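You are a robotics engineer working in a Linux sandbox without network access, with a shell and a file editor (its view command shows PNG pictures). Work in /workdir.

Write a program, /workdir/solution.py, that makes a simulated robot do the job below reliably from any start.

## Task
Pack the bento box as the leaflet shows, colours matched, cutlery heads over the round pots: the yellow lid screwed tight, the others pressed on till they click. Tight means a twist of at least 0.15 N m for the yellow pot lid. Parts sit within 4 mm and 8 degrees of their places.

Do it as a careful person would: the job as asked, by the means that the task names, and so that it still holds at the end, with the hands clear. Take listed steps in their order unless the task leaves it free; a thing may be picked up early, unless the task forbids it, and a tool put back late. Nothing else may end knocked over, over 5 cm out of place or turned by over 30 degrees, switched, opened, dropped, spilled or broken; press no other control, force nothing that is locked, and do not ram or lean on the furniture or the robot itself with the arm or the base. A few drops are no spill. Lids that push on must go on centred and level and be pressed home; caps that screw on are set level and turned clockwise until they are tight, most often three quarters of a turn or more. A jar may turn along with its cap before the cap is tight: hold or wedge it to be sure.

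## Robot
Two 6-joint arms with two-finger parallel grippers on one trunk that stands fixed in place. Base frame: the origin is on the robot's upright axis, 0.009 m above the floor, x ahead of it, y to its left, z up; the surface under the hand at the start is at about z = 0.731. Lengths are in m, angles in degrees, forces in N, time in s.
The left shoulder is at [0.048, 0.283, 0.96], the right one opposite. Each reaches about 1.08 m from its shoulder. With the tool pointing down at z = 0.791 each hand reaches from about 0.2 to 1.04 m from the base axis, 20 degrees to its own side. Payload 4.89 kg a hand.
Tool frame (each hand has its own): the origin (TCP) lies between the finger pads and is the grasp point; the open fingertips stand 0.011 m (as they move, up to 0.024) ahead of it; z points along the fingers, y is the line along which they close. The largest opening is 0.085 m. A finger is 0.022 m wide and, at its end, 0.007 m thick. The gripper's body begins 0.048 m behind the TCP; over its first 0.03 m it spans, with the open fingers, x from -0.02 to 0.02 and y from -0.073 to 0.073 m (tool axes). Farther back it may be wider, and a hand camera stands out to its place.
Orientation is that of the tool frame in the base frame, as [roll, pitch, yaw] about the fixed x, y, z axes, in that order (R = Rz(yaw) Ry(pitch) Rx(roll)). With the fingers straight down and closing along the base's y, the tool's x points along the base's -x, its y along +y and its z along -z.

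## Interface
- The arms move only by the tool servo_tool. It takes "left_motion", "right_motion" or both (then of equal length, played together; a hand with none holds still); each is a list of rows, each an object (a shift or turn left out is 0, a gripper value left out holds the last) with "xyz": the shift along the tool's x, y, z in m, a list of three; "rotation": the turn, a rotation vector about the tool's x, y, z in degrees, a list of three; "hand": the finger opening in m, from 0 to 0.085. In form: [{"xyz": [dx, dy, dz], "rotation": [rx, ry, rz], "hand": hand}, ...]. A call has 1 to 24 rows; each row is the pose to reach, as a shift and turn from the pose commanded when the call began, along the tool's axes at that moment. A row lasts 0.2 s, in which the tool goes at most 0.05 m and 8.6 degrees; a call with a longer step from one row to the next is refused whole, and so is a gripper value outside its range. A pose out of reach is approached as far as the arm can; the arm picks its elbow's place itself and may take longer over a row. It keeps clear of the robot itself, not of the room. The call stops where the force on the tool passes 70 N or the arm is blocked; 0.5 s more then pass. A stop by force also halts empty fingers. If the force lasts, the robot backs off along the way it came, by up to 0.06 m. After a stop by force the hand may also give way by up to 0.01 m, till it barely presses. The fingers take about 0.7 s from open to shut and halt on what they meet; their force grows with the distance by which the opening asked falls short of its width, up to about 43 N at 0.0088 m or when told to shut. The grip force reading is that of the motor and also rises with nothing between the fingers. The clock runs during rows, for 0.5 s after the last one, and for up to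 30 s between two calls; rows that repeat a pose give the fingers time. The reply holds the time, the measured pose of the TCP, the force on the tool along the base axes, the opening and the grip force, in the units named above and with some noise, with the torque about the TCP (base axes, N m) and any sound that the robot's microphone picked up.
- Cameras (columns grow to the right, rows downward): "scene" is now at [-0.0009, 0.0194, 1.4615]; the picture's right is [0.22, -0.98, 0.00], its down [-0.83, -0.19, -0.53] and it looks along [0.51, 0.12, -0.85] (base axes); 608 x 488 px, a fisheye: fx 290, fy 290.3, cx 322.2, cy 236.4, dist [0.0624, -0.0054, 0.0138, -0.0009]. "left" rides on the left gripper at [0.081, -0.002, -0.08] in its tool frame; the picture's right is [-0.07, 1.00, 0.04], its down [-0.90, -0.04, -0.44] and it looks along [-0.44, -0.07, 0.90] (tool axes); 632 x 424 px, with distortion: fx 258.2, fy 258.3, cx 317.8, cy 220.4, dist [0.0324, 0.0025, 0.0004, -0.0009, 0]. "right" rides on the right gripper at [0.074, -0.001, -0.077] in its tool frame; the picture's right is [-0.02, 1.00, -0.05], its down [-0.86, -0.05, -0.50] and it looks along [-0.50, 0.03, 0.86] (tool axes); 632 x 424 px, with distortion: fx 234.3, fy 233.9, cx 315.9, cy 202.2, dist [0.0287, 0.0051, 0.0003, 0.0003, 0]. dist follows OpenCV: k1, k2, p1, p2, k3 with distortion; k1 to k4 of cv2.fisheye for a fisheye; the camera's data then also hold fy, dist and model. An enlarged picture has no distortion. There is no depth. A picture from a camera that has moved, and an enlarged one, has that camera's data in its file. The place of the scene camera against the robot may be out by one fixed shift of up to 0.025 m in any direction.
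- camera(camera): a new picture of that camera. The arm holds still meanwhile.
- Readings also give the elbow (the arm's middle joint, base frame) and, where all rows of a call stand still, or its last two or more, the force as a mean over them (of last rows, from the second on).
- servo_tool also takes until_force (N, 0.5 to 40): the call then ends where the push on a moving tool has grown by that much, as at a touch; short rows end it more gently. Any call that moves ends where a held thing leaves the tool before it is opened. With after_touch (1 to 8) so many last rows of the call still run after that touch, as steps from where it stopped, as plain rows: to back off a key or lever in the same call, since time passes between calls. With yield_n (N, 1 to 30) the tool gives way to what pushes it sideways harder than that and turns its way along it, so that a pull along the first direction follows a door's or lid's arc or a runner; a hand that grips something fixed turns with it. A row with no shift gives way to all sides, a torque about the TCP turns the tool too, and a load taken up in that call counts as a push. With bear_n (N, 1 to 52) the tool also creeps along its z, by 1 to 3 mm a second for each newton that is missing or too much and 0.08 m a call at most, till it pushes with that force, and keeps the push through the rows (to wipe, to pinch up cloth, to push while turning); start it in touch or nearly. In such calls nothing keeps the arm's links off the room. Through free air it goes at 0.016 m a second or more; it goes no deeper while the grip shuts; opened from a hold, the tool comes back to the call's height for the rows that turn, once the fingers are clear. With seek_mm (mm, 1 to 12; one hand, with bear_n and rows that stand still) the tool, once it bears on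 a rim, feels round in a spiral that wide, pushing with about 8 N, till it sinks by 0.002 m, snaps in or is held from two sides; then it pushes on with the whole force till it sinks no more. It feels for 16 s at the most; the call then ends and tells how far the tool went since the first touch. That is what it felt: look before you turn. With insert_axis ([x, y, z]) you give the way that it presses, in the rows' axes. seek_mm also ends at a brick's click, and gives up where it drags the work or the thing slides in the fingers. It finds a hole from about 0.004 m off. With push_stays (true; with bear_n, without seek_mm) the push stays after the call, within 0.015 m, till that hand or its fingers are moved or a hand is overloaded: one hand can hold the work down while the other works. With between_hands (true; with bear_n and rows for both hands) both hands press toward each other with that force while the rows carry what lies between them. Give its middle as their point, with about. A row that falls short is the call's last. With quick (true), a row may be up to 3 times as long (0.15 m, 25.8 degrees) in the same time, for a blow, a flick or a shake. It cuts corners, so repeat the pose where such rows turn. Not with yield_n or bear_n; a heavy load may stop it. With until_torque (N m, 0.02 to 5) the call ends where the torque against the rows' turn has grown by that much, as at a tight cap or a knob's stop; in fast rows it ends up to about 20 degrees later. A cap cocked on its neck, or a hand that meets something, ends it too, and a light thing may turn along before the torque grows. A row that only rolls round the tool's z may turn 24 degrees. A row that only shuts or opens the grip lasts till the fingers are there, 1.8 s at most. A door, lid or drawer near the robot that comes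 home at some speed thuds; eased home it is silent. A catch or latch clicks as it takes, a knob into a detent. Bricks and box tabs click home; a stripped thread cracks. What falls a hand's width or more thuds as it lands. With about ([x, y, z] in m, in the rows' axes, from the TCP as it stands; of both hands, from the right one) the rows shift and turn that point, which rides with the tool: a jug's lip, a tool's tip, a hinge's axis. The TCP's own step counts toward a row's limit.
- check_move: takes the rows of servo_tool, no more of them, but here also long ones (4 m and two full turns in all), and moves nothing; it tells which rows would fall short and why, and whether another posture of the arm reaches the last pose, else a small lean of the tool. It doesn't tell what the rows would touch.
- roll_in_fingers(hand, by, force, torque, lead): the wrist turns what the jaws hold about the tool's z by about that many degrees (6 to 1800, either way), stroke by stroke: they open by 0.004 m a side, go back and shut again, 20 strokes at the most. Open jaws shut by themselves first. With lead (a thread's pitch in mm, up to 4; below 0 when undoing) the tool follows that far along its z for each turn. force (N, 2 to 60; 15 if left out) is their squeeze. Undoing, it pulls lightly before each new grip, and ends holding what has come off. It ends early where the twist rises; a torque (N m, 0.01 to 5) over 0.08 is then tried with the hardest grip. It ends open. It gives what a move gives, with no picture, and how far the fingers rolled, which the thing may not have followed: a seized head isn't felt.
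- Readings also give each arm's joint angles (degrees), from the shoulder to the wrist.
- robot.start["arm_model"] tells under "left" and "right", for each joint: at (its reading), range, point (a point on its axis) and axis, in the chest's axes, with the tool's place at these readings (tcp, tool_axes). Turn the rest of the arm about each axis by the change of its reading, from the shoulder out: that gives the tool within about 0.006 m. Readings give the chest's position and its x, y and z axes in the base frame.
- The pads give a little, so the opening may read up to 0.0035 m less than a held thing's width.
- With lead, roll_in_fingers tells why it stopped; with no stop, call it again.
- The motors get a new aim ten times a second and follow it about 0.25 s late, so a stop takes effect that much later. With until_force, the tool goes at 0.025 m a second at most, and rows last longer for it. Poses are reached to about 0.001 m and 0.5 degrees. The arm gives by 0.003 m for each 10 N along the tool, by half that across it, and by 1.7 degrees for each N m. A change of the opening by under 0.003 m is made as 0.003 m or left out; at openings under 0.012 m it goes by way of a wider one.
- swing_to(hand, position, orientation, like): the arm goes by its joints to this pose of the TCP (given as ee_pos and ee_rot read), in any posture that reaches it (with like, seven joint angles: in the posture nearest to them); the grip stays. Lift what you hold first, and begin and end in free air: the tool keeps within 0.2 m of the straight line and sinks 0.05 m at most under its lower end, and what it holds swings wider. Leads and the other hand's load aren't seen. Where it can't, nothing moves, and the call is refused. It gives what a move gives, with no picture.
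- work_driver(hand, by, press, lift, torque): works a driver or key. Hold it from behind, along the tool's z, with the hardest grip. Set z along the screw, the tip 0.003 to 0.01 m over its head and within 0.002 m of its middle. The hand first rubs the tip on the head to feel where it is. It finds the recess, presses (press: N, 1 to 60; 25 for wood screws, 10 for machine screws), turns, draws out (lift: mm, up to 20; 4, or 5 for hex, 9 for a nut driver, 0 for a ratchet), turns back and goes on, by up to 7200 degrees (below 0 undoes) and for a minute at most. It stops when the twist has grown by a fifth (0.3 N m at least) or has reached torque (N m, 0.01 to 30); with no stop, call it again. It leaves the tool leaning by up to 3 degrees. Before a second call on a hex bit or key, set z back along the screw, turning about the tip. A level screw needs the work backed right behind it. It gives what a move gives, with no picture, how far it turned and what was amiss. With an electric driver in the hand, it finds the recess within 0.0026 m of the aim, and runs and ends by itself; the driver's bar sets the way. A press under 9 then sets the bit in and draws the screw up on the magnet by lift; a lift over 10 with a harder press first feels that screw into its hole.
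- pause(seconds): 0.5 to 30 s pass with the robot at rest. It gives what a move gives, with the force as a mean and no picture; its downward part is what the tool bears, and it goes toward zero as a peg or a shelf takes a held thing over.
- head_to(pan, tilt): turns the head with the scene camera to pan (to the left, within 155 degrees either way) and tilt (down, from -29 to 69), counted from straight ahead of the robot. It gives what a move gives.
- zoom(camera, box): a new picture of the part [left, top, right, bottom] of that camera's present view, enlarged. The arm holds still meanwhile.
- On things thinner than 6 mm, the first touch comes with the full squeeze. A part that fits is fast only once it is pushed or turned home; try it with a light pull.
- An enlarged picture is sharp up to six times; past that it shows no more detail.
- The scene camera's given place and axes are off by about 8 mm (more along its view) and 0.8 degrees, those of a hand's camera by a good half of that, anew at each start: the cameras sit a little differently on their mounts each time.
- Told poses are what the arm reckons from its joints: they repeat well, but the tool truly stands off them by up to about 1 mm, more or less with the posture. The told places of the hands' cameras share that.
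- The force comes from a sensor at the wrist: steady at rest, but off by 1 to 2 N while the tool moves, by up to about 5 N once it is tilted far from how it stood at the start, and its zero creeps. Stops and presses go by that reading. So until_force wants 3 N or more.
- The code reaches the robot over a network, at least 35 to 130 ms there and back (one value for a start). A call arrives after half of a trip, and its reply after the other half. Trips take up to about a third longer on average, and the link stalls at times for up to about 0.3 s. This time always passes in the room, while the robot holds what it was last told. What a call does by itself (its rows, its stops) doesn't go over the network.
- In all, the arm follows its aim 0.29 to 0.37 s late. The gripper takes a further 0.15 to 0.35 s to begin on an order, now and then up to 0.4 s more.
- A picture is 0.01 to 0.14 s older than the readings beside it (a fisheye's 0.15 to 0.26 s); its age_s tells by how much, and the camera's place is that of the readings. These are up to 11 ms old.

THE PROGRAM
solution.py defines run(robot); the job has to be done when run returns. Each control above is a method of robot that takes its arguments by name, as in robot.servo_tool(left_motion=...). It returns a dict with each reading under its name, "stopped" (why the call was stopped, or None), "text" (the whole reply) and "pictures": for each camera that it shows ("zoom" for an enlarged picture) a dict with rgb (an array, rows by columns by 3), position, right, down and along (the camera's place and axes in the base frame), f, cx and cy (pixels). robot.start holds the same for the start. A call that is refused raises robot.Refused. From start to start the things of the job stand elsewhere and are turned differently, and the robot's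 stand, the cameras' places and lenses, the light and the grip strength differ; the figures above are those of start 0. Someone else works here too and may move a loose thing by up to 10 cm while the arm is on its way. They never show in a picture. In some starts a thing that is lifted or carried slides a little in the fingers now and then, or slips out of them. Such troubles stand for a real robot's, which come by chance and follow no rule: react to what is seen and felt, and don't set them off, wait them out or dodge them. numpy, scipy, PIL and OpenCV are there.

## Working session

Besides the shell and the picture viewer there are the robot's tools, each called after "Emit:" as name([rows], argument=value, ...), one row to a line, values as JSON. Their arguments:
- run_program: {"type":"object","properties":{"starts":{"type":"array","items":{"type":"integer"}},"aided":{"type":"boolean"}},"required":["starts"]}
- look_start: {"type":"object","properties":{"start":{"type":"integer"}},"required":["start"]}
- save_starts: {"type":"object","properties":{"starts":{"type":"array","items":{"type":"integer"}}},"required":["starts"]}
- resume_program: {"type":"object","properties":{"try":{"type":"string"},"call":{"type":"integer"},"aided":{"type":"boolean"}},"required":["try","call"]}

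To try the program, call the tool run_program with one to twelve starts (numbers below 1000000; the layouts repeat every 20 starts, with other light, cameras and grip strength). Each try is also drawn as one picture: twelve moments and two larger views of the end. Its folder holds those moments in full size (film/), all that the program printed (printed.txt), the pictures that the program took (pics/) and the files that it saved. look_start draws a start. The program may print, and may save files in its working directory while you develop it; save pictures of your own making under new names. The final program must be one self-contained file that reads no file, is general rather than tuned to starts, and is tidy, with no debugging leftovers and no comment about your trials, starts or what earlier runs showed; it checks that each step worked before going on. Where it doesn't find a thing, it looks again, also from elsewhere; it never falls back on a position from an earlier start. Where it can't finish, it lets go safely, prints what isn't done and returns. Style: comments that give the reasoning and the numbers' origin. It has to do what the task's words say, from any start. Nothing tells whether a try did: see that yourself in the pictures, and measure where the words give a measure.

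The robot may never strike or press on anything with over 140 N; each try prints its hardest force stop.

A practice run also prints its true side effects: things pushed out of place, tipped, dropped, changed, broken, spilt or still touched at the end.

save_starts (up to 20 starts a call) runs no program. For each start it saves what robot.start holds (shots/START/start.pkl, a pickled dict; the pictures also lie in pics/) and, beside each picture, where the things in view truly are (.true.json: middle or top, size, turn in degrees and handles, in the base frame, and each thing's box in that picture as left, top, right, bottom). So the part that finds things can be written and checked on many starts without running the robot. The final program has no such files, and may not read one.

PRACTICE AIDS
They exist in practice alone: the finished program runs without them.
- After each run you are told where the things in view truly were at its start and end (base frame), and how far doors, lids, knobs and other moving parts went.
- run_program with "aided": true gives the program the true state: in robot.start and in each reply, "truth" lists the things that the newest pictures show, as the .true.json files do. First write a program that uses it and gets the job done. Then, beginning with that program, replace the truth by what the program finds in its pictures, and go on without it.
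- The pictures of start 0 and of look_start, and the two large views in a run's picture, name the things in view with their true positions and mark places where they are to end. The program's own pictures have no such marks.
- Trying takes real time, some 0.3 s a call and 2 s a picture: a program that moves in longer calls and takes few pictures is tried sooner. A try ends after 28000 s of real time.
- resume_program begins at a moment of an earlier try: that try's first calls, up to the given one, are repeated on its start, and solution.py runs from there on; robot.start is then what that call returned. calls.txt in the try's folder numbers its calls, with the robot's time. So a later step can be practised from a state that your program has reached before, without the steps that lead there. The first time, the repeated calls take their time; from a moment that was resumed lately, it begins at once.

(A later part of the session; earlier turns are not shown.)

```bash
cd /workdir && cat src/a_shapes.py src/b_vision.py
```

```text
"""Pack the bento box in the leaflet's order: ice pack, dividers, containers, their lids, cutlery
rest, cutlery, box lid.

All parts share one scale factor, so each is described once, in nominal millimetres.  The hand
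cameras are calibrated on the box, which also gives that factor and the table's height.  A part
is found by its colours, and its outline is then fitted to the picture's edges.  The seats and
slots leave about 0.7 mm of play, so the held part and its place are both measured again, by the
same camera, just before it goes in.

Every step is checked by depth, sound or picture.  One that fails raises a Setback: what is held
is set down, and the part is looked for and taken anew.

Poses are 4 x 4 matrices in the base frame; lengths are in metres and angles in degrees, unless
they are said to be otherwise.
"""
import re
from dataclasses import dataclass
from itertools import product

import cv2
import numpy as np
from scipy.ndimage import gaussian_filter1d, label, minimum_filter, uniform_filter
from scipy.optimize import least_squares
from scipy.spatial.transform import Rotation

MM = 0.001
UP = np.array([0.0, 0.0, 1.0])


class Setback(Exception):
    """A step did not work out; it may be tried again."""


# ------------------------------------------------------------------------------------ poses

def pose_of(position=(0, 0, 0), yaw=0.0):
    """A level frame."""
    return twist(position, (0, 0, np.radians(yaw)))


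def twist(shift, turn):
    """A shift and a turn, the latter as a rotation vector in radians."""
    pose = np.eye(4)
    pose[:3, :3] = cv2.Rodrigues(np.array(turn, float))[0]
    pose[:3, 3] = shift
    return pose


def raised(pose, height):
    return pose_of((0, 0, height)) @ pose


def at_height(pose, z):
    return raised(pose, z - pose[2, 3])


def pivoted(point, turn):
    """A turn (a rotation vector in degrees) about a point."""
    return twist(point, np.radians(turn)) @ pose_of(np.negative(point))


def apply(pose, points):
    return np.asarray(points) @ pose[:3, :3].T + pose[:3, 3]


def unit(vectors):
    return vectors / (np.linalg.norm(vectors, axis=-1, keepdims=True) + 1e-12)


def wrap(angle, period=360.0):
    return (angle + period / 2) % period - period / 2


def yaw_of(pose):
    """Heading of a frame, taken from its y axis so that it also serves a downward tool."""
    return np.degrees(np.arctan2(-pose[0, 1], pose[1, 1]))


def tilt_of(pose):
    return np.degrees(np.arccos(np.clip(pose[2, 2], -1, 1)))


def turn_between(a, b):
    """Rotation vector from frame a to frame b, in a's axes and degrees."""
    return Rotation.from_matrix(a[:3, :3].T @ b[:3, :3]).as_rotvec(degrees=True)


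def apart(a, b):
    """Level distance between two frames."""
    return np.linalg.norm(a[:2, 3] - b[:2, 3])


inverse = np.linalg.inv


# ---------------------------------------------------------------------------------- colours

def contrast(a, b):
    """Ratio of two channels; the offset keeps the grain of dark pixels down."""
    return (a - b) / (a + b + 0.06)


def tealness(r, g, b):
    return (g - r - abs(g - b)) / (g + r + 0.06)


def capped(value, knee):
    """Flatten a cue above the knee, so that a sheen on the part does not pass for its outline."""
    return np.minimum(value, knee + 0.1 * (value - knee))


def whiteness(r, g, b):
    low, high = np.minimum(np.minimum(r, g), b), np.maximum(np.maximum(r, g), b)
    return low / (high + 0.06) + 0.3 * np.log(low + 0.06)


def own_tint(r, g, b):
    """The tint in which a part differs from what is round it, as brown may from wood in any way.
    The first axis runs along the outline, the second across it."""
    tint = np.array([4.5 * contrast(r, g), 1.5 * contrast(g, b)])
    step = np.median(tint[:, :, :1] - tint[:, :, -1:], axis=1, keepdims=True)
    return (tint * step).sum(0) / (np.linalg.norm(step, axis=0) + 0.045)


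# An outline is where its cue falls, going outward.  Only the fall counts, so a camera's colour
# cast does not matter, and as the cues are ratios, shadows hardly do.  They are scaled so that a
# clear edge falls by about 0.25, and the cameras' grain by under 0.05.
CUES = {
    'teal': lambda r, g, b: capped(tealness(r, g, b), 0.15),
    'dot': lambda r, g, b: -tealness(r, g, b),
    'blue': lambda r, g, b: capped(2 * contrast(b, g), 0.3),
    'green': lambda r, g, b: capped(contrast(g, np.maximum(r, b)), 0.25),
    'red': lambda r, g, b: capped(contrast(r, g), 0.45),
    'yellow': lambda r, g, b: contrast(np.minimum(r, g), b) + 0.2 * np.log(r + 0.06),
    'tint': own_tint,
    'white': whiteness,
    'light': lambda r, g, b: np.log(r + g + b + 0.2),
    'print': lambda r, g, b: -np.log(r + g + b + 0.2),
}

# Windows that tell parts of like shape apart, wide enough for exposures from half to one and a
# half times the usual: range of hue (degrees), range of saturation, lowest value.
COLOURS = {
    'teal': (152, 202, 0.22, 1, 0.05),
    'blue': (190, 234, 0.18, 1, 0.2),
    'green': (88, 142, 0.3, 1, 0.12),
    'red': (-16, 22, 0.45, 1, 0.18),
    'yellow': (35, 68, 0.45, 1, 0.3),
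    'orange': (10, 54, 0.5, 1, 0.3),
    'brown': (10, 50, 0.38, 1, 0.1),
    'white': (0, 360, 0, 0.36, 0.28),
    'shaded white': (0, 360, 0, 0.36, 0),
    'any food': (0, 360, 0.33, 1, 0),
    'lettuce': (62, 125, 0.25, 1, 0.12),
    'mince': (-5, 52, 0.15, 1, 0.04),
    'salsa': (-18, 42, 0.35, 1, 0.15),
    'dressing': (20, 62, 0.25, 1, 0.25),
}


def has_colour(hsv, name):
    h_low, h_high, s_low, s_high, v_low = COLOURS[name]
    h, s, v = hsv[..., 0], hsv[..., 1], hsv[..., 2]
    return ((h - h_low) % 360 <= h_high - h_low) & (s >= s_low) & (s <= s_high) & (v >= v_low)


# ----------------------------------------------------------------------------------- shapes
# Nominal millimetres, measured in calibrated pictures of the parts.  A part's origin is the
# middle of its underside, x runs along its length and z up.

def rounded(a, b, radius, centre=(0, 0), spacing=4.0):
    """Points and outward normals round a rectangle of half sizes a, b with rounded corners."""
    points, normals = [], []
    corners = np.array([(1, 1), (-1, 1), (-1, -1), (1, -1)]) * (a - radius, b - radius)
    for k, corner in enumerate(corners):
        for t in fractions(radius * np.pi / 2, min(spacing, 3.0)):
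            normals.append((np.cos((k + t) * np.pi / 2), np.sin((k + t) * np.pi / 2)))
            points.append(corner + radius * np.array(normals[-1]))
        side = corners[(k + 1) % 4] - corner
        for t in fractions(np.linalg.norm(side), spacing):
            normals.append((np.cos((k + 1) * np.pi / 2), np.sin((k + 1) * np.pi / 2)))
            points.append(corner + t * side + radius * np.array(normals[-1]))
    return np.array(points) + centre, np.array(normals)


def fractions(length, spacing):
    """Even sample places along a stretch; short ones get six so that a part's ends count."""
    count = max(6, round(length / spacing)) if length > 3.5 else int(length > 1.5)
    return (np.arange(count) + 0.5) / max(count, 1)


def oval(a, b, centre, span=180):
    angles = np.radians(np.linspace(-span, span, 33)[1:])
    circle = np.c_[np.cos(angles), np.sin(angles)]
    return circle * (a, b) + centre, unit(circle * (b, a))


def polyline(corners, centre=(0, 0)):
    """Points and outward normals along corners that run anticlockwise."""
    corners = np.array(corners, float) + centre
    pairs = [(p + t * (q - p), unit(q - p)[::-1] * (1, -1))
             for p, q in zip(corners, corners[1:]) for t in fractions(np.linalg.norm(q - p), 5.0)]
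    return tuple(np.array(column) for column in zip(*pairs))


def hollow(outline):
    return outline[0], -outline[1]


def edge_rows(cue, points, face_a, face_b, out, fillet):
    """Edge samples: place, normals of the two faces that meet there, way out, fillet, cue."""
    count = len(points)
    vectors = [np.broadcast_to(v, (count, 3)) for v in (points, face_a, face_b, out)]
    return np.c_[np.hstack(vectors), np.full(count, fillet), np.full(count, list(CUES).index(cue))]


def rim(cue, outline, z, facing=1, fillet=0.0):
    """The edge between an upright wall and a top (facing 1) or an underside (-1)."""
    points, normals = (np.c_[v, np.zeros(len(v))] for v in outline)
    out = normals + facing * UP
    return edge_rows(cue, points + z * UP - fillet * out, normals, facing * UP, out, fillet)


def slab(cue, outline, bottom, top, fillet=0.0):
    return np.vstack([rim(cue, outline, top, 1, fillet), rim(cue, outline, bottom, -1, fillet)])


def marking(cue, outline, z):
    """A flat outline: a knife edge, which is seen from anywhere above."""
    points, normals = (np.c_[v, np.zeros(len(v))] for v in outline)
    return edge_rows(cue, points + z * UP, 0.01 * normals + UP, 0.01 * normals - UP, normals, 0)


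def uprights(cue, a, b, bottom, top, fillet):
    """The four upright edges of a block."""
    heights = np.outer(bottom + (top - bottom) * fractions(top - bottom, 4.0), UP)
    return np.vstack([edge_rows(cue, heights + (i * (a - fillet), j * (b - fillet), 0),
                                (i, 0, 0), (0, j, 0), (i, j, 0), fillet)
                      for i in (-1, 1) for j in (-1, 1)])


def patch(colour, xs, ys, z, facing=UP):
    """Places that have to show a colour, and the way that they face."""
    return colour, np.array([(x, y, z) for x in xs for y in ys], float), facing


class Shape:
    """How a thing looks: its edges, and patches of its colours.

    half: half length and half width; corner: the radius of its corners; symmetry: the turn that
    changes nothing (0: any).
    """

    def __init__(self, half, corner, height, symmetry, edges, patches):
        self.half, self.height, self.symmetry = np.array(half, float), height, symmetry
        self.corner, self.patches, self.stance = corner, patches, np.eye(4)
        self.footprint = np.vstack([rounded(*half, corner)[0], np.array(
            [(1, 1), (-1, 1), (-1, -1), (1, -1)]) * (self.half - 0.3 * corner)])
        self.hull = np.vstack([np.c_[self.footprint, np.full(len(self.footprint), z)]
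                               for z in (0, height)])
        self.rows = rows = np.vstack(edges)
        self.points, self.face_a, self.face_b, self.out = np.split(rows[:, :12], 4, axis=1)
        self.fillet, self.cue = rows[:, 12], rows[:, 13].astype(int)
        self.along = unit(np.cross(self.face_a, self.face_b))
        self.side = np.c_[self.out[:, :2], -self.out[:, :2]].argmax(1)

    def without_foot(self):
        """The shape as it shows in the box, where seats and guides hide its lower edge."""
        return Shape(self.half, self.corner, self.height, self.symmetry,
                     [self.rows[self.out[:, 2] >= 0]], self.patches)

    def fallen(self, foot, slope, symmetry, edges, ends, top):
        """The shape after a fall about its length, toward the new +x.  foot, slope: the height and
        rise of its axis then; edges, ends: further edges and patches; top: the new top's patch.
        The new shape's stance is the pose of the old frame in the new one."""
        stance = twist((-self.height / 2, 0, foot), (0, np.pi / 2 - slope, 0)) @ pose_of(yaw=90)
        outer = (self.out * self.points)[:, :2].sum(1) > 0
        rows, turn = np.vstack([self.rows[outer], *edges]), stance[:3, :3]
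        rows[:, :12] = (rows[:, :12].reshape(-1, 3) @ turn.T).reshape(-1, 12)
        rows[:, :3] += stance[:3, 3]
        ends = [(colour, apply(stance, points), turn @ facing) for colour, points, facing in ends]
        shape = Shape((self.height / 2, self.half[0]), 2, 2 * foot + 2 * slope * self.height,
                      symmetry, [rows], [top] + ends)
        shape.stance = stance
        return shape

    def outline(self, eye, every=slice(None)):
        """Edge places, their outward directions, and which of them are contours from the eye."""
        view = unit(np.asarray(eye)[..., None, :] - self.points[every])
        a, b = (view * self.face_a[every]).sum(-1), (view * self.face_b[every]).sum(-1)
        across = np.cross(self.along[every], view)
        end_on = (across ** 2).sum(-1) < 0.2 ** 2
        across = unit(across * (across * self.out[every]).sum(-1, keepdims=True))
        return self.points[every] + self.fillet[every, None] * across, across, (a * b < 0) & ~end_on


BOX_HALF, BOX_HEIGHT, FLOOR = (113.5, 86.5), 70.5, 4.0
# The coloured dots on the box's floor: tubs at -x, round pots at +x.
SEATS = {'green': (-59, 43), 'brown': (-59, -43), 'red': (59, 43), 'yellow': (59, -43)}
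# The leaflet's colours, for each container's dot and lid.
COLOUR_OF = {'lettuce tub': 'green', 'mince tub': 'brown',
             'salsa pot': 'red', 'dressing pot': 'yellow'}
LANES = {'fork': 14, 'spoon': -14}      # as printed on the rest, with the heads toward +x
REST_TOP = 8.0
TINES = [(25, -6), (38, -11), (48, -11), (75, -10.3), (75, -8.3), (48, -7.2), (48, -5.0),
         (75, -4.1), (75, -2.1), (48, -1.1)]
FORK_HEAD = TINES + [(x, -y) for x, y in TINES[::-1]]


def box_shape(with_dots):
    edges = [slab('teal', rounded(*BOX_HALF, 14.5), 0, BOX_HEIGHT)]
    if with_dots:
        edges += [marking('dot', oval(11, 11, seat), FLOOR + 0.3) for seat in SEATS.values()]
    return Shape(BOX_HALF, 14.5, BOX_HEIGHT, 360 if with_dots else 180, edges,
                 [patch('teal', (-105, 105), (-78, -40, 40, 78), BOX_HEIGHT - 3)])


def container_shape(food, a, b, corner):
    """A white cup with walls 2 mm thick that narrows by 1.5 mm a side toward its foot."""
    edges = [rim('white', rounded(a, b, corner), 38),
             rim('white', hollow(rounded(a - 2, b - 2, corner - 2)), 38),
             rim('white', rounded(a - 1.5, b - 1.5, corner - 1.5), 0, -1)]
    return Shape((a, b), corner, 38, 0 if a == b else 180, edges,
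                 [patch(food, np.linspace(-a / 2, a / 2, 5), (-b / 3, 0, b / 3), 34)])


def fallen_container(shape):
    """Its sides now make the outline; the food or the white bottom tells which end is in view."""
    a, b = shape.half
    sides = [uprights('white', a - less, b - less, z - 5, z + 5, shape.corner - less)
             for z, less in ((8, 1.2), (19, 0.75), (30, 0.3))]
    ends = [patch('any food', (-a / 3, 0, a / 3), (b / 2,), 38),
            patch('shaded white', (-a / 3, 0, a / 3), (b / 2,), 0, -UP)]
    return shape.fallen(b - 1.5, 1.5 / 38, 360, sides, ends,
                        patch('white', (-11, 0, 11), (-a / 3, 0, a / 3), 2 * b - 3))


def lid_shape(colour, cue, a, b, corner):
    return Shape((a, b), corner, 11, 0 if a == b else 180,
                 [rim(cue, rounded(a, b, corner), 11, 1, 0.5),
                  rim(cue, rounded(a, b, corner), 0, -1)],
                 [patch(colour, np.linspace(-a, a, 5) * 0.6, (-0.6 * b, 0, 0.6 * b), 11)])


def cutlery_shape(head, head_z):
    return Shape((75, 12.5), 2, 9, 360,
                 [slab('tint', polyline([(23, 6), (-74.7, 6), (-74.7, -6), (23, -6)]), 0, 9, 2),
                  marking('tint', head, head_z)],
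                 [patch('orange', range(-65, 20, 12), (0,), 7),
< truncated lines 350-405 >
...k'].fallen(
    12, 0, 180, [], [], patch('blue', (-15, 15), range(-70, 71, 20), 19))


# ---------------------------------------------------------------------------------- pictures

def tip_reach(opening):
    """How far the fingertips stand ahead of the TCP: they swing on links 57.5 mm long, from
    11 mm when open to 24 mm when shut."""
    return np.sqrt(0.0575 ** 2 - (opening / 2 - 0.0055) ** 2) - 0.033


def gripper_blocks(opening):
    """The gripper as blocks (x, y and z ranges in the tool frame): pads, their backs, the
    knuckles 38 mm above the tips, the links, the palm, and the camera with the wrist."""
    inner, tip = opening / 2, tip_reach(opening)
    finger = [((-0.011, 0.011), (inner, inner + 0.007), (tip - 0.038, tip)),
              ((-0.008, 0.008), (inner, inner + 0.014), (tip - 0.038, tip - 0.006)),
              ((-0.015, 0.015), (inner + 0.001, inner + 0.036), (tip - 0.06, tip - 0.038)),
              ((-0.02, 0.02), (min(inner, 0.01), min(inner + 0.048, 0.073)), (-0.08, tip - 0.06)),
              ((-0.02, 0.02), (0.01, 0.073), (-0.08, tip - 0.075))]
    mirrored = [(x, (-y[1], -y[0]), z) for x, y, z in finger]
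    return finger + mirrored + [((-0.02, 0.02), (-0.04, 0.04), (-0.08, -0.048)),
                                ((-0.06, 0.105), (-0.04, 0.04), (-0.3, -0.072))]


def sample(image, pixels):
    flat = np.ascontiguousarray(pixels, np.float32).reshape(-1, pixels.shape[-2], 2)
    parts = [cv2.remap(image, flat[k:k + 30000], None, cv2.INTER_LINEAR)
             for k in range(0, len(flat), 30000)]      # remap takes under 2 ** 15 rows
    return np.concatenate(parts).reshape(pixels.shape[:-1] + image.shape[2:])


class Picture:
    """An enlarged, and so undistorted, picture.  camera.error corrects the told camera pose."""

    def __init__(self, data, camera):
        self.rgb = data['rgb'].astype(np.float32) / 255
        # A bright camera clips the ice pack's blue; it is restored from the other two channels.
        r, g, b = np.moveaxis(self.rgb, -1, 0)
        b[:] = np.where(b > 0.94, np.maximum(b, g + 0.7 * (g - r)), b)
        self.smooth = cv2.GaussianBlur(self.rgb, (0, 0), 1.0)
        self.f, self.centre = data['f'], np.array([data['cx'], data['cy']])
        self.told, self.camera = told_pose(data), camera
        self.clear = np.zeros(self.rgb.shape[:2], np.uint8)
        self.clear[3:-3, 3:-3] = 1

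    @property
    def pose(self):
        return self.told @ self.camera.error

    def pixels(self, points):
        """Where points given in the camera's frame are seen."""
        return self.f * points[..., :2] / np.maximum(points[..., 2:], 0.004) + self.centre

    def project(self, points):
        return self.pixels(apply(inverse(self.pose), points))

    def shows(self, pixels):
        return sample(self.clear, pixels) > 0

    def hide(self, points):
        """Leave out of all fits what lies behind the hull of these points."""
        hull = cv2.convexHull(np.clip(self.project(points), -20000, 20000).astype(np.int32))
        cv2.fillConvexPoly(self.clear, hull, 0)

    def coloured(self, pixels, colour):
        rgb = sample(self.smooth, pixels)
        hsv = cv2.cvtColor(rgb.reshape(-1, 1, 3), cv2.COLOR_RGB2HSV).reshape(rgb.shape)
        return has_colour(hsv, colour)


def told_pose(data):
    pose = pose_of(data['position'])
    pose[:3, :3] = Rotation.from_matrix(
        np.c_[data['right'], data['down'], data['along']]).as_matrix()
    return pose


def cue_values(rgb, cues):
    """Each edge sample's own cue; the samples run along the first axis."""
    values = np.zeros(rgb.shape[:-1], np.float32)
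    for index, cue in enumerate(CUES.values()):
        if (cues == index).any():
            values[cues == index] = cue(*np.moveaxis(rgb[cues == index], -1, 0))
    return values


# ------------------------------------------------------------------------------- edge fitting

def find_edges(picture, pixels, normals, cues, reach):
    """Along each normal, the offset in pixels of the edge where the cue falls, or NaN."""
    steps = np.arange(-np.ceil(reach) - 3, np.ceil(reach) + 3.1, 0.5)
    line = pixels[:, None] + steps[:, None] * normals[:, None]
    aside = (normals[:, ::-1] * (1.2, -1.2))[:, None]
    profile = sum(sample(picture.rgb, line + k * aside) for k in (-1, 0, 1)) / 3
    profile = gaussian_filter1d(profile, 1.0, axis=1)
    value, clear = cue_values(profile, cues), picture.shows(line)
    fall = ((value[:, :-6] - value[:, 6:]) * (clear[:, :-6] & clear[:, 6:]))[:, 3:-3]
    best = (np.sqrt(np.maximum(fall, 0)) * (1 - 0.4 * abs(steps[6:-6]) / reach)).argmax(1)
    rows = np.arange(len(pixels))
    # The cue is not linear in the colours, so the edge's exact place is the middle of the
    # colour change itself.
    change = np.diff(profile[rows[:, None], best[:, None] + np.arange(1, 12)], axis=1)
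    weight = np.maximum((change * change.sum(1, keepdims=True)).sum(2), 0) ** 2 + 1e-20
    offset = steps[best + 6] + (weight * np.arange(-2.25, 2.5, 0.5)).sum(1) / weight.sum(1)
    return np.where(fall[rows, best] > 0.05, offset, np.nan)


class Matches:
    """A shape's contour points paired with the edges found near them in one picture."""

    def __init__(self, shape, picture, to_camera, reach):
        points, across, contour = shape.outline(inverse(to_camera)[:3, 3])
        pixels = picture.pixels(apply(to_camera, points))
        seen = contour & picture.shows(pixels)
        self.picture, self.expected = picture, shape.side[seen]
        points, pixels = points[seen], pixels[seen]
        along = picture.pixels(apply(to_camera, points + shape.along[seen])) - pixels
        outward = picture.pixels(apply(to_camera, points + across[seen])) - pixels
        normals = unit(along[:, ::-1] * (1, -1))
        per_mm = (normals * outward).sum(1)
        normals, per_mm = normals * np.sign(per_mm)[:, None], abs(per_mm)
        offset = np.zeros(0)
        if seen.any():
            offset = find_edges(picture, pixels, normals, shape.cue[seen],
                                max(2.0, reach * np.median(per_mm)))
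        found = np.isfinite(offset)
        self.sides, self.points = self.expected[found], points[found]
        self.normals, self.per_mm = normals[found], per_mm[found]
        self.edges = pixels[found] + offset[found, None] * self.normals

    def misses(self, to_camera):
        """Distances to the edges in mm (a pixel counts as 0.6 mm at the most)."""
        pixels = self.picture.pixels(apply(to_camera, self.points))
        return ((pixels - self.edges) * self.normals).sum(1) / np.maximum(self.per_mm, 1.7)


def fit_edges(shape, pictures, to_camera, spread, reach):
    """Fit the numbers x in to_camera(x, picture), each known beforehand to within its spread.

    The search narrows from reach (mm) down to 1 mm.  Returns x and the support: the share of the
    contour in view that then lies on an edge, with a short end worth as much as a long side.
    """
    # The last unknown is a swelling of the whole outline, as blur and bloom cause it.
    spread = np.append(spread, 0.15)
    x = np.zeros(len(spread))

    def misses(x):
        *numbers, swelling = x * spread
        return swelling + np.concatenate([m.misses(to_camera(np.array(numbers), m.picture))
                                          for m in matches])

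    for width in [reach] + [w for w in (8.0, 5.0, 3.0, 1.8) if w < reach] + [1.0, 1.0]:
        matches = [Matches(shape, p, to_camera((x * spread)[:-1], p), width) for p in pictures]
        for _ in range(5):
            miss = misses(x)
            if len(miss) < 8:
                return (x * spread)[:-1], 0.0
            slope = np.array([misses(x + 1e-3 * e) - miss for e in np.eye(len(x))]).T / 1e-3
            weight = 1 / (1 + (miss / (0.35 * width)) ** 2) ** 2
            # Neighbouring edge points err alike: a picture counts as 40 points good to 0.15 mm.
            weight *= min(1, 40 * len(pictures) / len(miss)) / (0.15 * width) ** 2
            x -= np.linalg.solve((slope.T * weight) @ slope + np.eye(len(x)),
                                 (slope.T * weight) @ miss + x)
    hits = np.concatenate([m.sides for m in matches])[abs(misses(x)) < 0.45]
    expected = np.bincount(np.concatenate([m.expected for m in matches]))
    worth = np.minimum(expected, max(8, expected.sum() / 7))
    return (x * spread)[:-1], (worth[hits] / expected[hits]).sum() / worth.sum()


def sized(pose, scale):
    """The map from a shape's nominal millimetres to metres."""
    return pose @ np.diag([scale * MM] * 3 + [1])


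def fit_pose(shape, scale, pictures, pose, shift, turn, reach=5.0, pivot=None):
    """Refine a pose that is known to within shift (mm) and turn (degrees) in a pivot's axes."""
    pivot = pose if pivot is None else pivot
    from_pivot = inverse(pivot) @ pose
    views = {picture: inverse(picture.pose) @ pivot for picture in pictures}
    model = sized(from_pivot, scale)
    x, support = fit_edges(shape, pictures, lambda x, p: views[p] @ twist(x[:3], x[3:]) @ model,
                           np.r_[np.multiply(shift, MM), np.radians(turn)], reach)
    return pivot @ twist(x[:3], x[3:]) @ from_pivot, support


def fit_standing(shape, scale, pictures, pose, reach=5.0, rise=0.3):
    """Refine the pose of a thing that stands level at a known height."""
    return fit_pose(shape, scale, pictures, pose, (8, 8, rise),
                    (0, 0, 8 if shape.symmetry else 0), reach)


def colour_match(shape, scale, picture, pose):
    """The share of the shape's worst patch that shows its colour."""
    shares = []
    eye = apply(inverse(sized(pose, scale)), picture.pose[:3, 3])
    for colour, points, facing in shape.patches:
        if unit(eye - points[0]) @ facing > 0.3:
            pixels = picture.project(apply(sized(pose, scale), points))
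            seen = picture.shows(pixels)
            shares.append((picture.coloured(pixels, colour) & seen).sum()
                          / max(seen.sum(), 0.5 * len(points)))
    return min(shares, default=0)


def fit_askew(shape, scale, picture, pose):
    """(quality, pose) of a part that is seen about where it would stand at pose, but may rest
    partly or wholly on a lid or the like."""
    top = shape.height * scale * MM * UP
    pose = pose_of(0.008 * unit(picture.pose[:3, 3] - pose[:3, 3] - top)) @ pose
    tilts = np.degrees(7 / shape.half[::-1].clip(22))
    fits = [fit_pose(shape, scale, [picture], pose @ pivoted(top, (*(tilts * way), 0)), (8, 8, 5),
                     (*tilts, 8 if shape.symmetry else 0)) for way in product((-1, 0, 1), repeat=2)]
    pose, support = max(fits, key=lambda entry: entry[1])
    return support * colour_match(shape, scale, picture, pose), pose


def contour_match(shape, scale, picture, poses, gap, samples):
    """For each pose, how clearly the cue falls from gap mm inside the contour to gap outside."""
    every = np.linspace(0, len(shape.points) - 1, samples).astype(int)
    to_camera = inverse(picture.pose) @ sized(poses, scale)
    points, across, contour = shape.outline(inverse(to_camera)[:, :3, 3], every)
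    turns, shifts = to_camera[:, :3, :3].swapaxes(1, 2), to_camera[:, None, :3, 3]
    pixels = np.array([picture.pixels((points + out * across) @ turns + shifts)
                       for out in (-min(gap, 0.6 * shape.half.min()), gap)])
    seen = contour & picture.shows(pixels).all(0)
    values = cue_values(np.moveaxis(sample(picture.smooth, pixels), 2, 0), shape.cue[every])
    fall = np.clip((values[:, 0] - values[:, 1]).T / 0.25, 0, 1) * seen
    return fall.sum(1) / np.maximum(seen.sum(1), 0.7 * contour.sum(1) + 1)


def coloured_poses(shape, scale, picture, region, z, step):
    """Those of a grid of standing poses at which most of each patch shows its colour."""
    pad = int(np.linalg.norm(shape.half) * scale / step) + 1
    grid = np.meshgrid(*(np.arange(low - pad * step * MM, high + pad * step * MM, step * MM)
                         for low, high in region), indexing='ij')
    places = np.dstack([*grid, np.full(grid[0].shape, z)])
    patches, maps = [entry[:2] for entry in shape.patches if entry[2][2] == 1], []
    for colour, points in patches:
        pixels = picture.project(places + points[0, 2] * scale * MM * UP)
        seen, coloured = picture.shows(pixels), picture.coloured(pixels, colour)
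        if colour in ('white', 'orange'):       # the table may share these tints, but is darker
            light = sample(picture.smooth, pixels).max(2)
            across = 2 * int((shape.half.min() + shape.height) / step) + 5
            coloured &= light > 1.2 * minimum_filter(light, across)
        maps.append(np.array([coloured & seen, seen], np.uint8))
    places = places[pad:-pad, pad:-pad]
    rows, columns = places.shape[:2]
    turns = max(1, round(np.radians(shape.symmetry) * shape.half.max() / (1.3 * step)))
    poses = []
    for turn in (pose_of(yaw=k * shape.symmetry / turns) for k in range(turns)):
        chosen = np.ones((rows, columns), bool)
        for (_, points), marks in zip(patches, maps):
            cells = np.rint(apply(turn, points)[:, :2] * scale / step).astype(int) + pad
            hits, views = sum(marks[:, i:i + rows, j:j + columns] for i, j in cells)
            chosen &= (hits > 0.7 * views) & (views > 0.45 * len(cells))
        poses.append(np.tile(turn, (chosen.sum(), 1, 1)))
        poses[-1][:, :3, 3] = places[chosen]
    return np.concatenate(poses)


def search(shape, scale, picture, region, z, step=4.0, rise=0.3, count=4):
    """Where a shape stands at height z within region (x and y ranges), as (quality, pose), best
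    first.  A grid of poses is thinned by colour, then by contour, and the best are fitted."""
    step = min(step, 1.2 * shape.half.min())    # or a divider would fall between the grid's lines
    poses = coloured_poses(shape, scale, picture, region, z, step)
    if not len(poses):
        return []
    for samples in (18, 70):
        scores = np.concatenate([
            contour_match(shape, scale, picture, poses[k:k + 2000], 0.7 * step, samples)
            for k in range(0, len(poses), 2000)])
        best = np.argsort(-scores)[:2000]
        poses, scores = poses[best], scores[best]
    found = []

    def fit(guess, reach):
        pose, support = fit_standing(shape, scale, [picture], guess, reach, rise)
        found.append((support * colour_match(shape, scale, picture, pose), pose))
        found.sort(key=lambda entry: -entry[0])

    while len(found) < count and scores.max() > 0.15:
        guess = poses[scores.argmax()]
        near = np.linalg.norm(poses[:, :2, 3] - guess[:2, 3], axis=1) < 4 * step * MM
        if shape.symmetry == 360:
            near &= poses[:, :2, 0] @ guess[:2, 0] > 0
        scores[near] = 0
        fit(guess, 1.3 * step)
    for (_, best), along in product(found[:1], (-2.5, 2.5)):    # its ends may be on wrong edges
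        fit(best @ pose_of((along * MM, 0, 0)), 1.8)
    return found
```

```bash
cd /workdir && sed -n 345,406p src/a_shapes.py; cat src/c_hands.py
```

```text
def cutlery_shape(head, head_z):
    return Shape((75, 12.5), 2, 9, 360,
                 [slab('tint', polyline([(23, 6), (-74.7, 6), (-74.7, -6), (23, -6)]), 0, 9, 2),
                  marking('tint', head, head_z)],
                 [patch('orange', range(-65, 20, 12), (0,), 7),
                  patch('orange', (40, 45), (-6, 0, 6), head_z)])


def ice_pack_shape(edges):
    return Shape((81.5, 7.1), 2.5, 44, 180, edges, [patch('blue', range(-70, 71, 20), (0,), 42)])


def rib_tops():
    """The ice pack has a pair of ribs on each side: the dividers' inner slots."""
    return [marking('light', (np.array([(x + 1.2 * out, side * y) for y in range(8, 12)]),
                              np.tile((out, 0), (4, 1))), 42.4)
            for x, out, side in product((-4.4, 4.4), (-1, 1), (-1, 1))]


def divider_shape():
    sides = [polyline([(47, 2), (-47, 2)]), polyline([(-47, -2), (47, -2)])]
    ends = np.array([(i * 50.5, y) for i in (-1, 1) for y in np.linspace(-0.8, 0.8, 8)])
    return Shape((50.5, 2), 0.5, 44, 180,
                 [rim('white', side, 44, 1, 0.5) for side in sides]
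                 + [slab('white', (ends, np.sign(ends) * (1, 0)), 0, 44, 4),
                    uprights('white', 50.5, 2, 4, 40, 0.5)],
                 [patch('white', range(-40, 41, 20), (0,), z) for z in (42, 34)])


EMPTY_BOX, BOX, RIBS = box_shape(True), box_shape(False), ice_pack_shape(rib_tops())
SHAPES = {
    'ice pack': ice_pack_shape([slab('blue', rounded(81.5, 7.1, 2.5), 0, 44, 2.5),
                                uprights('blue', 81.5, 7.1, 3, 41, 2.5)]),
    'divider': divider_shape(),
    'lettuce tub': container_shape('lettuce', 37.6, 23.9, 12),
    'mince tub': container_shape('mince', 37.6, 23.9, 12),
    'salsa pot': container_shape('salsa', 22.7, 22.7, 22.7),
    'dressing pot': container_shape('dressing', 18.8, 18.8, 18.8),
    'green lid': lid_shape('green', 'green', 41.5, 27.5, 15.6),
    'brown lid': lid_shape('brown', 'tint', 41.5, 27.5, 15.6),
    'red lid': lid_shape('red', 'red', 26.5, 26.5, 26.5),
    'yellow lid': lid_shape('yellow', 'yellow', 22.5, 22.5, 22.5),
    'cutlery rest': Shape((108, 27), 1.5, 14, 360,
                          [slab('white', rounded(108, 27, 1.5), 0, REST_TOP, 2.3),
                           marking('print', oval(24, 12.5, (51, LANES['spoon'])), REST_TOP),
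                           marking('print', polyline(FORK_HEAD, (0, LANES['fork'])), REST_TOP)]
                          + [marking('print', polyline(side, (0, y)), REST_TOP)
                             for y in LANES.values()
                             for side in ([(0, 6), (-55, 6)], [(-55, -6), (0, -6)])],
                          [patch('white', (-98, -88, 88, 98), (-17, 0, 17), REST_TOP)]),
    'spoon': cutlery_shape(oval(24, 12.5, (51, 0), 145), 6.7),
    'fork': cutlery_shape(polyline(FORK_HEAD), 2.5),
    'box lid': Shape((117.5, 90.5), 18.3, 11, 180,
                     [slab('teal', rounded(117.4, 90.4, 18.4), 0, 10),
                      rim('white', rounded(50, 8, 2), 34.3, 1, 2.5)],
                     [patch('teal', (-95, -70, 70, 95), (-70, 0, 70), 10),
                      patch('white', range(-40, 41, 20), (0,), 34)]),
}
# The tall parts may topple when they slip or are pushed.  The ice pack then lies on its ribs.
SHAPES.update({f'fallen {name}': fallen_container(SHAPES[name]) for name in COLOUR_OF})
SHAPES['fallen ice pack'] = SHAPES['ice pack'].fallen(
    12, 0, 180, [], [], patch('blue', (-15, 15), range(-70, 71, 20), 19))


# --------------------------------------------------------------------------- cameras and hands

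DOWNWARD = np.diag([-1.0, 1.0, -1.0, 1.0])     # the tool at yaw 0: its camera on the robot's side
WRIST_RANGE = 168.0     # the last joint turns 175 degrees either way
REACH = 0.9             # from the shoulder's axis, with the tool pointing down
FLIPPED_REACH = 0.46    # ... and with the wrist flipped, where a joint meets its end sooner
CREEP = 2 * MM          # per row: at 10 mm/s a touch stops the arm before the force builds up
LANDING = np.array([0.8 * MM] * 3 + [0.45] * 3)    # it moves in steps of 1 mm and 0.5 degrees
TOUCH = 4.0             # N; the reading is off by up to 2 N while the tool moves


def tool_pose(position, yaw):
    return pose_of(position, yaw) @ DOWNWARD


def backed(tool, distance):
    return tool @ pose_of((0, 0, -distance))


class Camera:
    def __init__(self, robot, name):
        self.robot, self.name = robot, name
        self.lens = robot.start['pictures'][name]
        self.error = np.eye(4)

    def enlarge(self, told, points):
        """A picture of the part of the view that holds the points; with None, of all of it."""
        lens = self.lens
        size = np.array(lens['rgb'].shape[1::-1])
        low, high = np.zeros(2), size
        if points is not None:
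            rays = apply(inverse(told @ self.error), points)
            rays = np.clip(rays / np.maximum(rays[:, 2:], 0.01), (-2, -2, 1), (2, 2, 1))
            matrix = np.array([[lens['f'], 0, lens['cx']],
                               [0, lens.get('fy', lens['f']), lens['cy']], [0, 0, 1]], float)
            model = cv2.fisheye if lens.get('model') == 'fisheye' else cv2
            pixels = model.projectPoints(rays[None], np.zeros(3), np.zeros(3), matrix,
                                         np.array(lens.get('dist', [0] * 4), float))[0]
            low = np.clip(pixels.reshape(-1, 2).min(0), 0, size - 60)
            high = np.clip(pixels.reshape(-1, 2).max(0), low + 60, size)
        reply = self.robot.zoom(camera=self.name, box=[int(v) for v in (*low, *high)])
        return Picture(reply['pictures']['zoom'], self)


class Hand:
    """One arm.  pose is the measured pose of its tool, aim the commanded one."""

    def __init__(self, robot, side):
        self.robot, self.side, self.sign = robot, side, 1 if side == 'left' else -1
        self.camera = Camera(robot, side)
        self.shoulder = np.array(robot.start['arm_model'][side]['point'][0][:2])
        self.clicks, self.holding, self.aim = 0, None, np.eye(4)
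        self.read(robot.start)
        self.aim = self.pose
        self.mount = inverse(self.pose) @ told_pose(self.camera.lens)

    def read(self, reply):
        self.pose = pose_of(reply[f'{self.side}_ee_pos'])
        self.pose[:3, :3] = Rotation.from_euler('xyz', reply[f'{self.side}_ee_rot'],
                                                degrees=True).as_matrix()
        self.force = np.array(reply[f'{self.side}_wrist_force'])
        self.opening = reply[f'{self.side}_gripper_width']
        self.joints = np.array(reply[f'{self.side}_joint angles'])
        self.stopped = reply['stopped']
        self.clicks += bool(re.search('heard:.*(click|snap)', reply['text']))
        # The arm lands anywhere within LANDING of its aim.  Chasing that would double the error,
        # so only a larger miss is taken in full as a change of the aim.
        miss = np.r_[apply(inverse(self.aim), self.position), turn_between(self.aim, self.pose)]
        miss *= np.where(abs(miss) > LANDING, 1, 0.2)
        self.aim = self.aim @ twist(miss[:3], np.radians(miss[3:]))

    @property
    def position(self):
        return self.pose[:3, 3]

    @property
    def flipped(self):
        """Whether the hand hangs 0.1 m behind its wrist, and not ahead of it."""
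        return self.joints[5] < 0

    def heading(self, position):
        """The yaw at which the wrist joint is in its middle; the hand hangs 0.134 m inward of
        the arm's plane."""
        x, y = position[:2] - self.shoulder
        inward = self.sign * np.arcsin(min(1, 0.134 / np.hypot(x, y)))
        return np.degrees(np.arctan2(y, x) + inward) + 180 * self.flipped

    def wrist(self, pose):
        return wrap(yaw_of(pose) - self.heading(pose[:3, 3]))

    def distance(self, pose):
        """Of the wrist, 0.25 m behind the TCP, from the shoulder's axis."""
        return np.linalg.norm(backed(pose, 0.25)[:2, 3] - self.shoulder)

    def is_near(self, pose):
        """At the table's level the arm gets within 0.28 m of its shoulder's axis only flipped."""
        return self.distance(pose) < 0.29

    def flip(self, height):
        """Swing the wrist over, which also turns the hand by half a turn."""
        position = np.r_[self.shoulder + (0.3, 0), height]
        yaw = self.heading(position)
        self.travel(tool_pose(position, yaw), height)
        like = self.joints - np.sign(self.joints[5]) * np.array((0, 0, 0, 0, 180, 180, 0))
        self.aim = tool_pose(position, yaw + 180)
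        self.order(self.robot.swing_to, hand=self.side, position=position.tolist(),
                   orientation=[180, 0, float(wrap(yaw))], like=like.tolist())

    def order(self, control, **arguments):
        try:
            self.read(control(**arguments))
        except self.robot.Refused as refusal:
            self.aim = self.pose
            raise Setback(f'a move of the {self.side} hand was refused: {refusal}') from refusal

    def send(self, rows, **options):
        self.order(self.robot.servo_tool, **{f'{self.side}_motion': rows}, **options)
        if self.holding and 'left the tool' in (self.stopped or ''):
            raise Setback(f'the {self.holding} slipped in the fingers')

    def follow(self, poses, opening=None, **options):
        """Play poses as rows.  Returns whether the arm got through without a stop."""
        for first in range(0, len(poses), 24):
            rows = [{'xyz': apply(inverse(self.aim), pose[:3, 3]).tolist(),
                     'rotation': turn_between(self.aim, pose).tolist()}
                    for pose in poses[first:first + 24]]
            self.aim = goal = poses[first + len(rows) - 1]
            if opening is not None:
                rows[0]['hand'] = float(np.clip(opening, 0, 0.085))
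            self.send(rows, **options)
            if self.stopped:
                return False
            if np.linalg.norm(self.position - goal[:3, 3]) > 0.01:
                raise Setback(f'the {self.side} hand does not reach that far')
        return True

    def line(self, start, end, step):
        """Poses from start to end, turning the way that the wrist joint allows."""
        yaws = [self.heading(pose[:3, 3]) + self.wrist(pose) for pose in (start, end)]
        leans = [turn_between(tool_pose((0, 0, 0), yaw), pose)
                 for yaw, pose in zip(yaws, (start, end))]
        turn = abs(yaws[1] - yaws[0]) + np.linalg.norm(leans[1] - leans[0])
        shift = end[:3, 3] - start[:3, 3]
        # 7 degrees a row keep the 24 rows of a call under half a turn.
        count = int(np.ceil(max(1, np.linalg.norm(shift) / step, turn / 7)))
        return [tool_pose(start[:3, 3] + t * shift, yaws[0] + t * (yaws[1] - yaws[0]))
                @ twist((0, 0, 0), np.radians(leans[0] + t * (leans[1] - leans[0])))
                for t in np.arange(1, count + 1) / count]

    def move(self, *waypoints, step=0.035, opening=None):
        """Through free air; the last pose is repeated so that the arm is at rest afterwards."""
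        poses = [pose for start, end in zip((self.aim, *waypoints), waypoints)
                 for pose in self.line(start, end, step)]
        while not self.follow(poses + poses[-1:], opening):
            # A thing that both fingertips merely leant on also counts as held, and as lost.
            if 'left the tool' not in self.stopped:
                raise Setback(f'the {self.side} hand was stopped on its way')
            poses = poses[np.argmin([np.linalg.norm(pose - self.aim) for pose in poses]):]

    def feel(self, goal, force=TOUCH, step=CREEP):
        """Creep toward the goal.  Returns whether something was met."""
        return not self.follow(self.line(self.aim, goal, step), until_force=force)

    def rise(self, by, step=0.015):
        self.move(raised(self.aim, by), step=step)

    def travel(self, goal, height, opening=None):
        """Up to the height, across, and down to the goal."""
        over = [raised(pose, max(0, height - pose[2, 3])) for pose in (self.aim, goal)]
        self.move(*over, goal, opening=opening)

    def fingers(self, opening):
        """The second row covers the gripper's delay."""
        self.send([{'hand': float(np.clip(opening, 0, 0.085))}] * 2)

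    def bear(self, force, rows=8, **options):
        """Press along the fingers, standing still."""
        self.send([{'xyz': [0, 0, 0]}] * rows, bear_n=force, **options)

    def screw(self, angle, force, torque):
        """Turn clockwise while bearing down.  Returns whether the twist grew by the torque."""
        self.bear(force, 4)
        self.send([{'rotation': [0, 0, turn]} for turn in range(6, angle + 1, 6)],
                  bear_n=force, until_torque=torque)
        return 'torque' in (self.stopped or '')

    def relax(self):
        """Take the load off the arm, which gives by 0.3 mm a newton along the tool and by half
        that across it."""
        load = self.pose[:3, :3].T @ self.force
        if np.linalg.norm(load) > 3:
            self.send([{'xyz': (load * (0.15, 0.15, 0.3) * MM * t).tolist()} for t in (0.5, 1, 1)])

    def lift_off(self):
        self.relax()
        self.rise(0.015)

    def look(self, points=None, margin=0.3 * MM, cover=None):
        """A picture with the fingers masked, and cover, the hull of what they hold.  margin allows
        for the camera's unknown place."""
        picture = self.camera.enlarge(self.pose @ self.mount, points)
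        for block in gripper_blocks(self.opening)[:-1]:
            x, y, z = np.add(block, (-margin, margin))
            picture.hide(apply(self.pose, [(i, j, k) for i in x for j in y for k in z]))
        if cover is not None:
            picture.hide(apply(self.pose, cover))
        return picture
```

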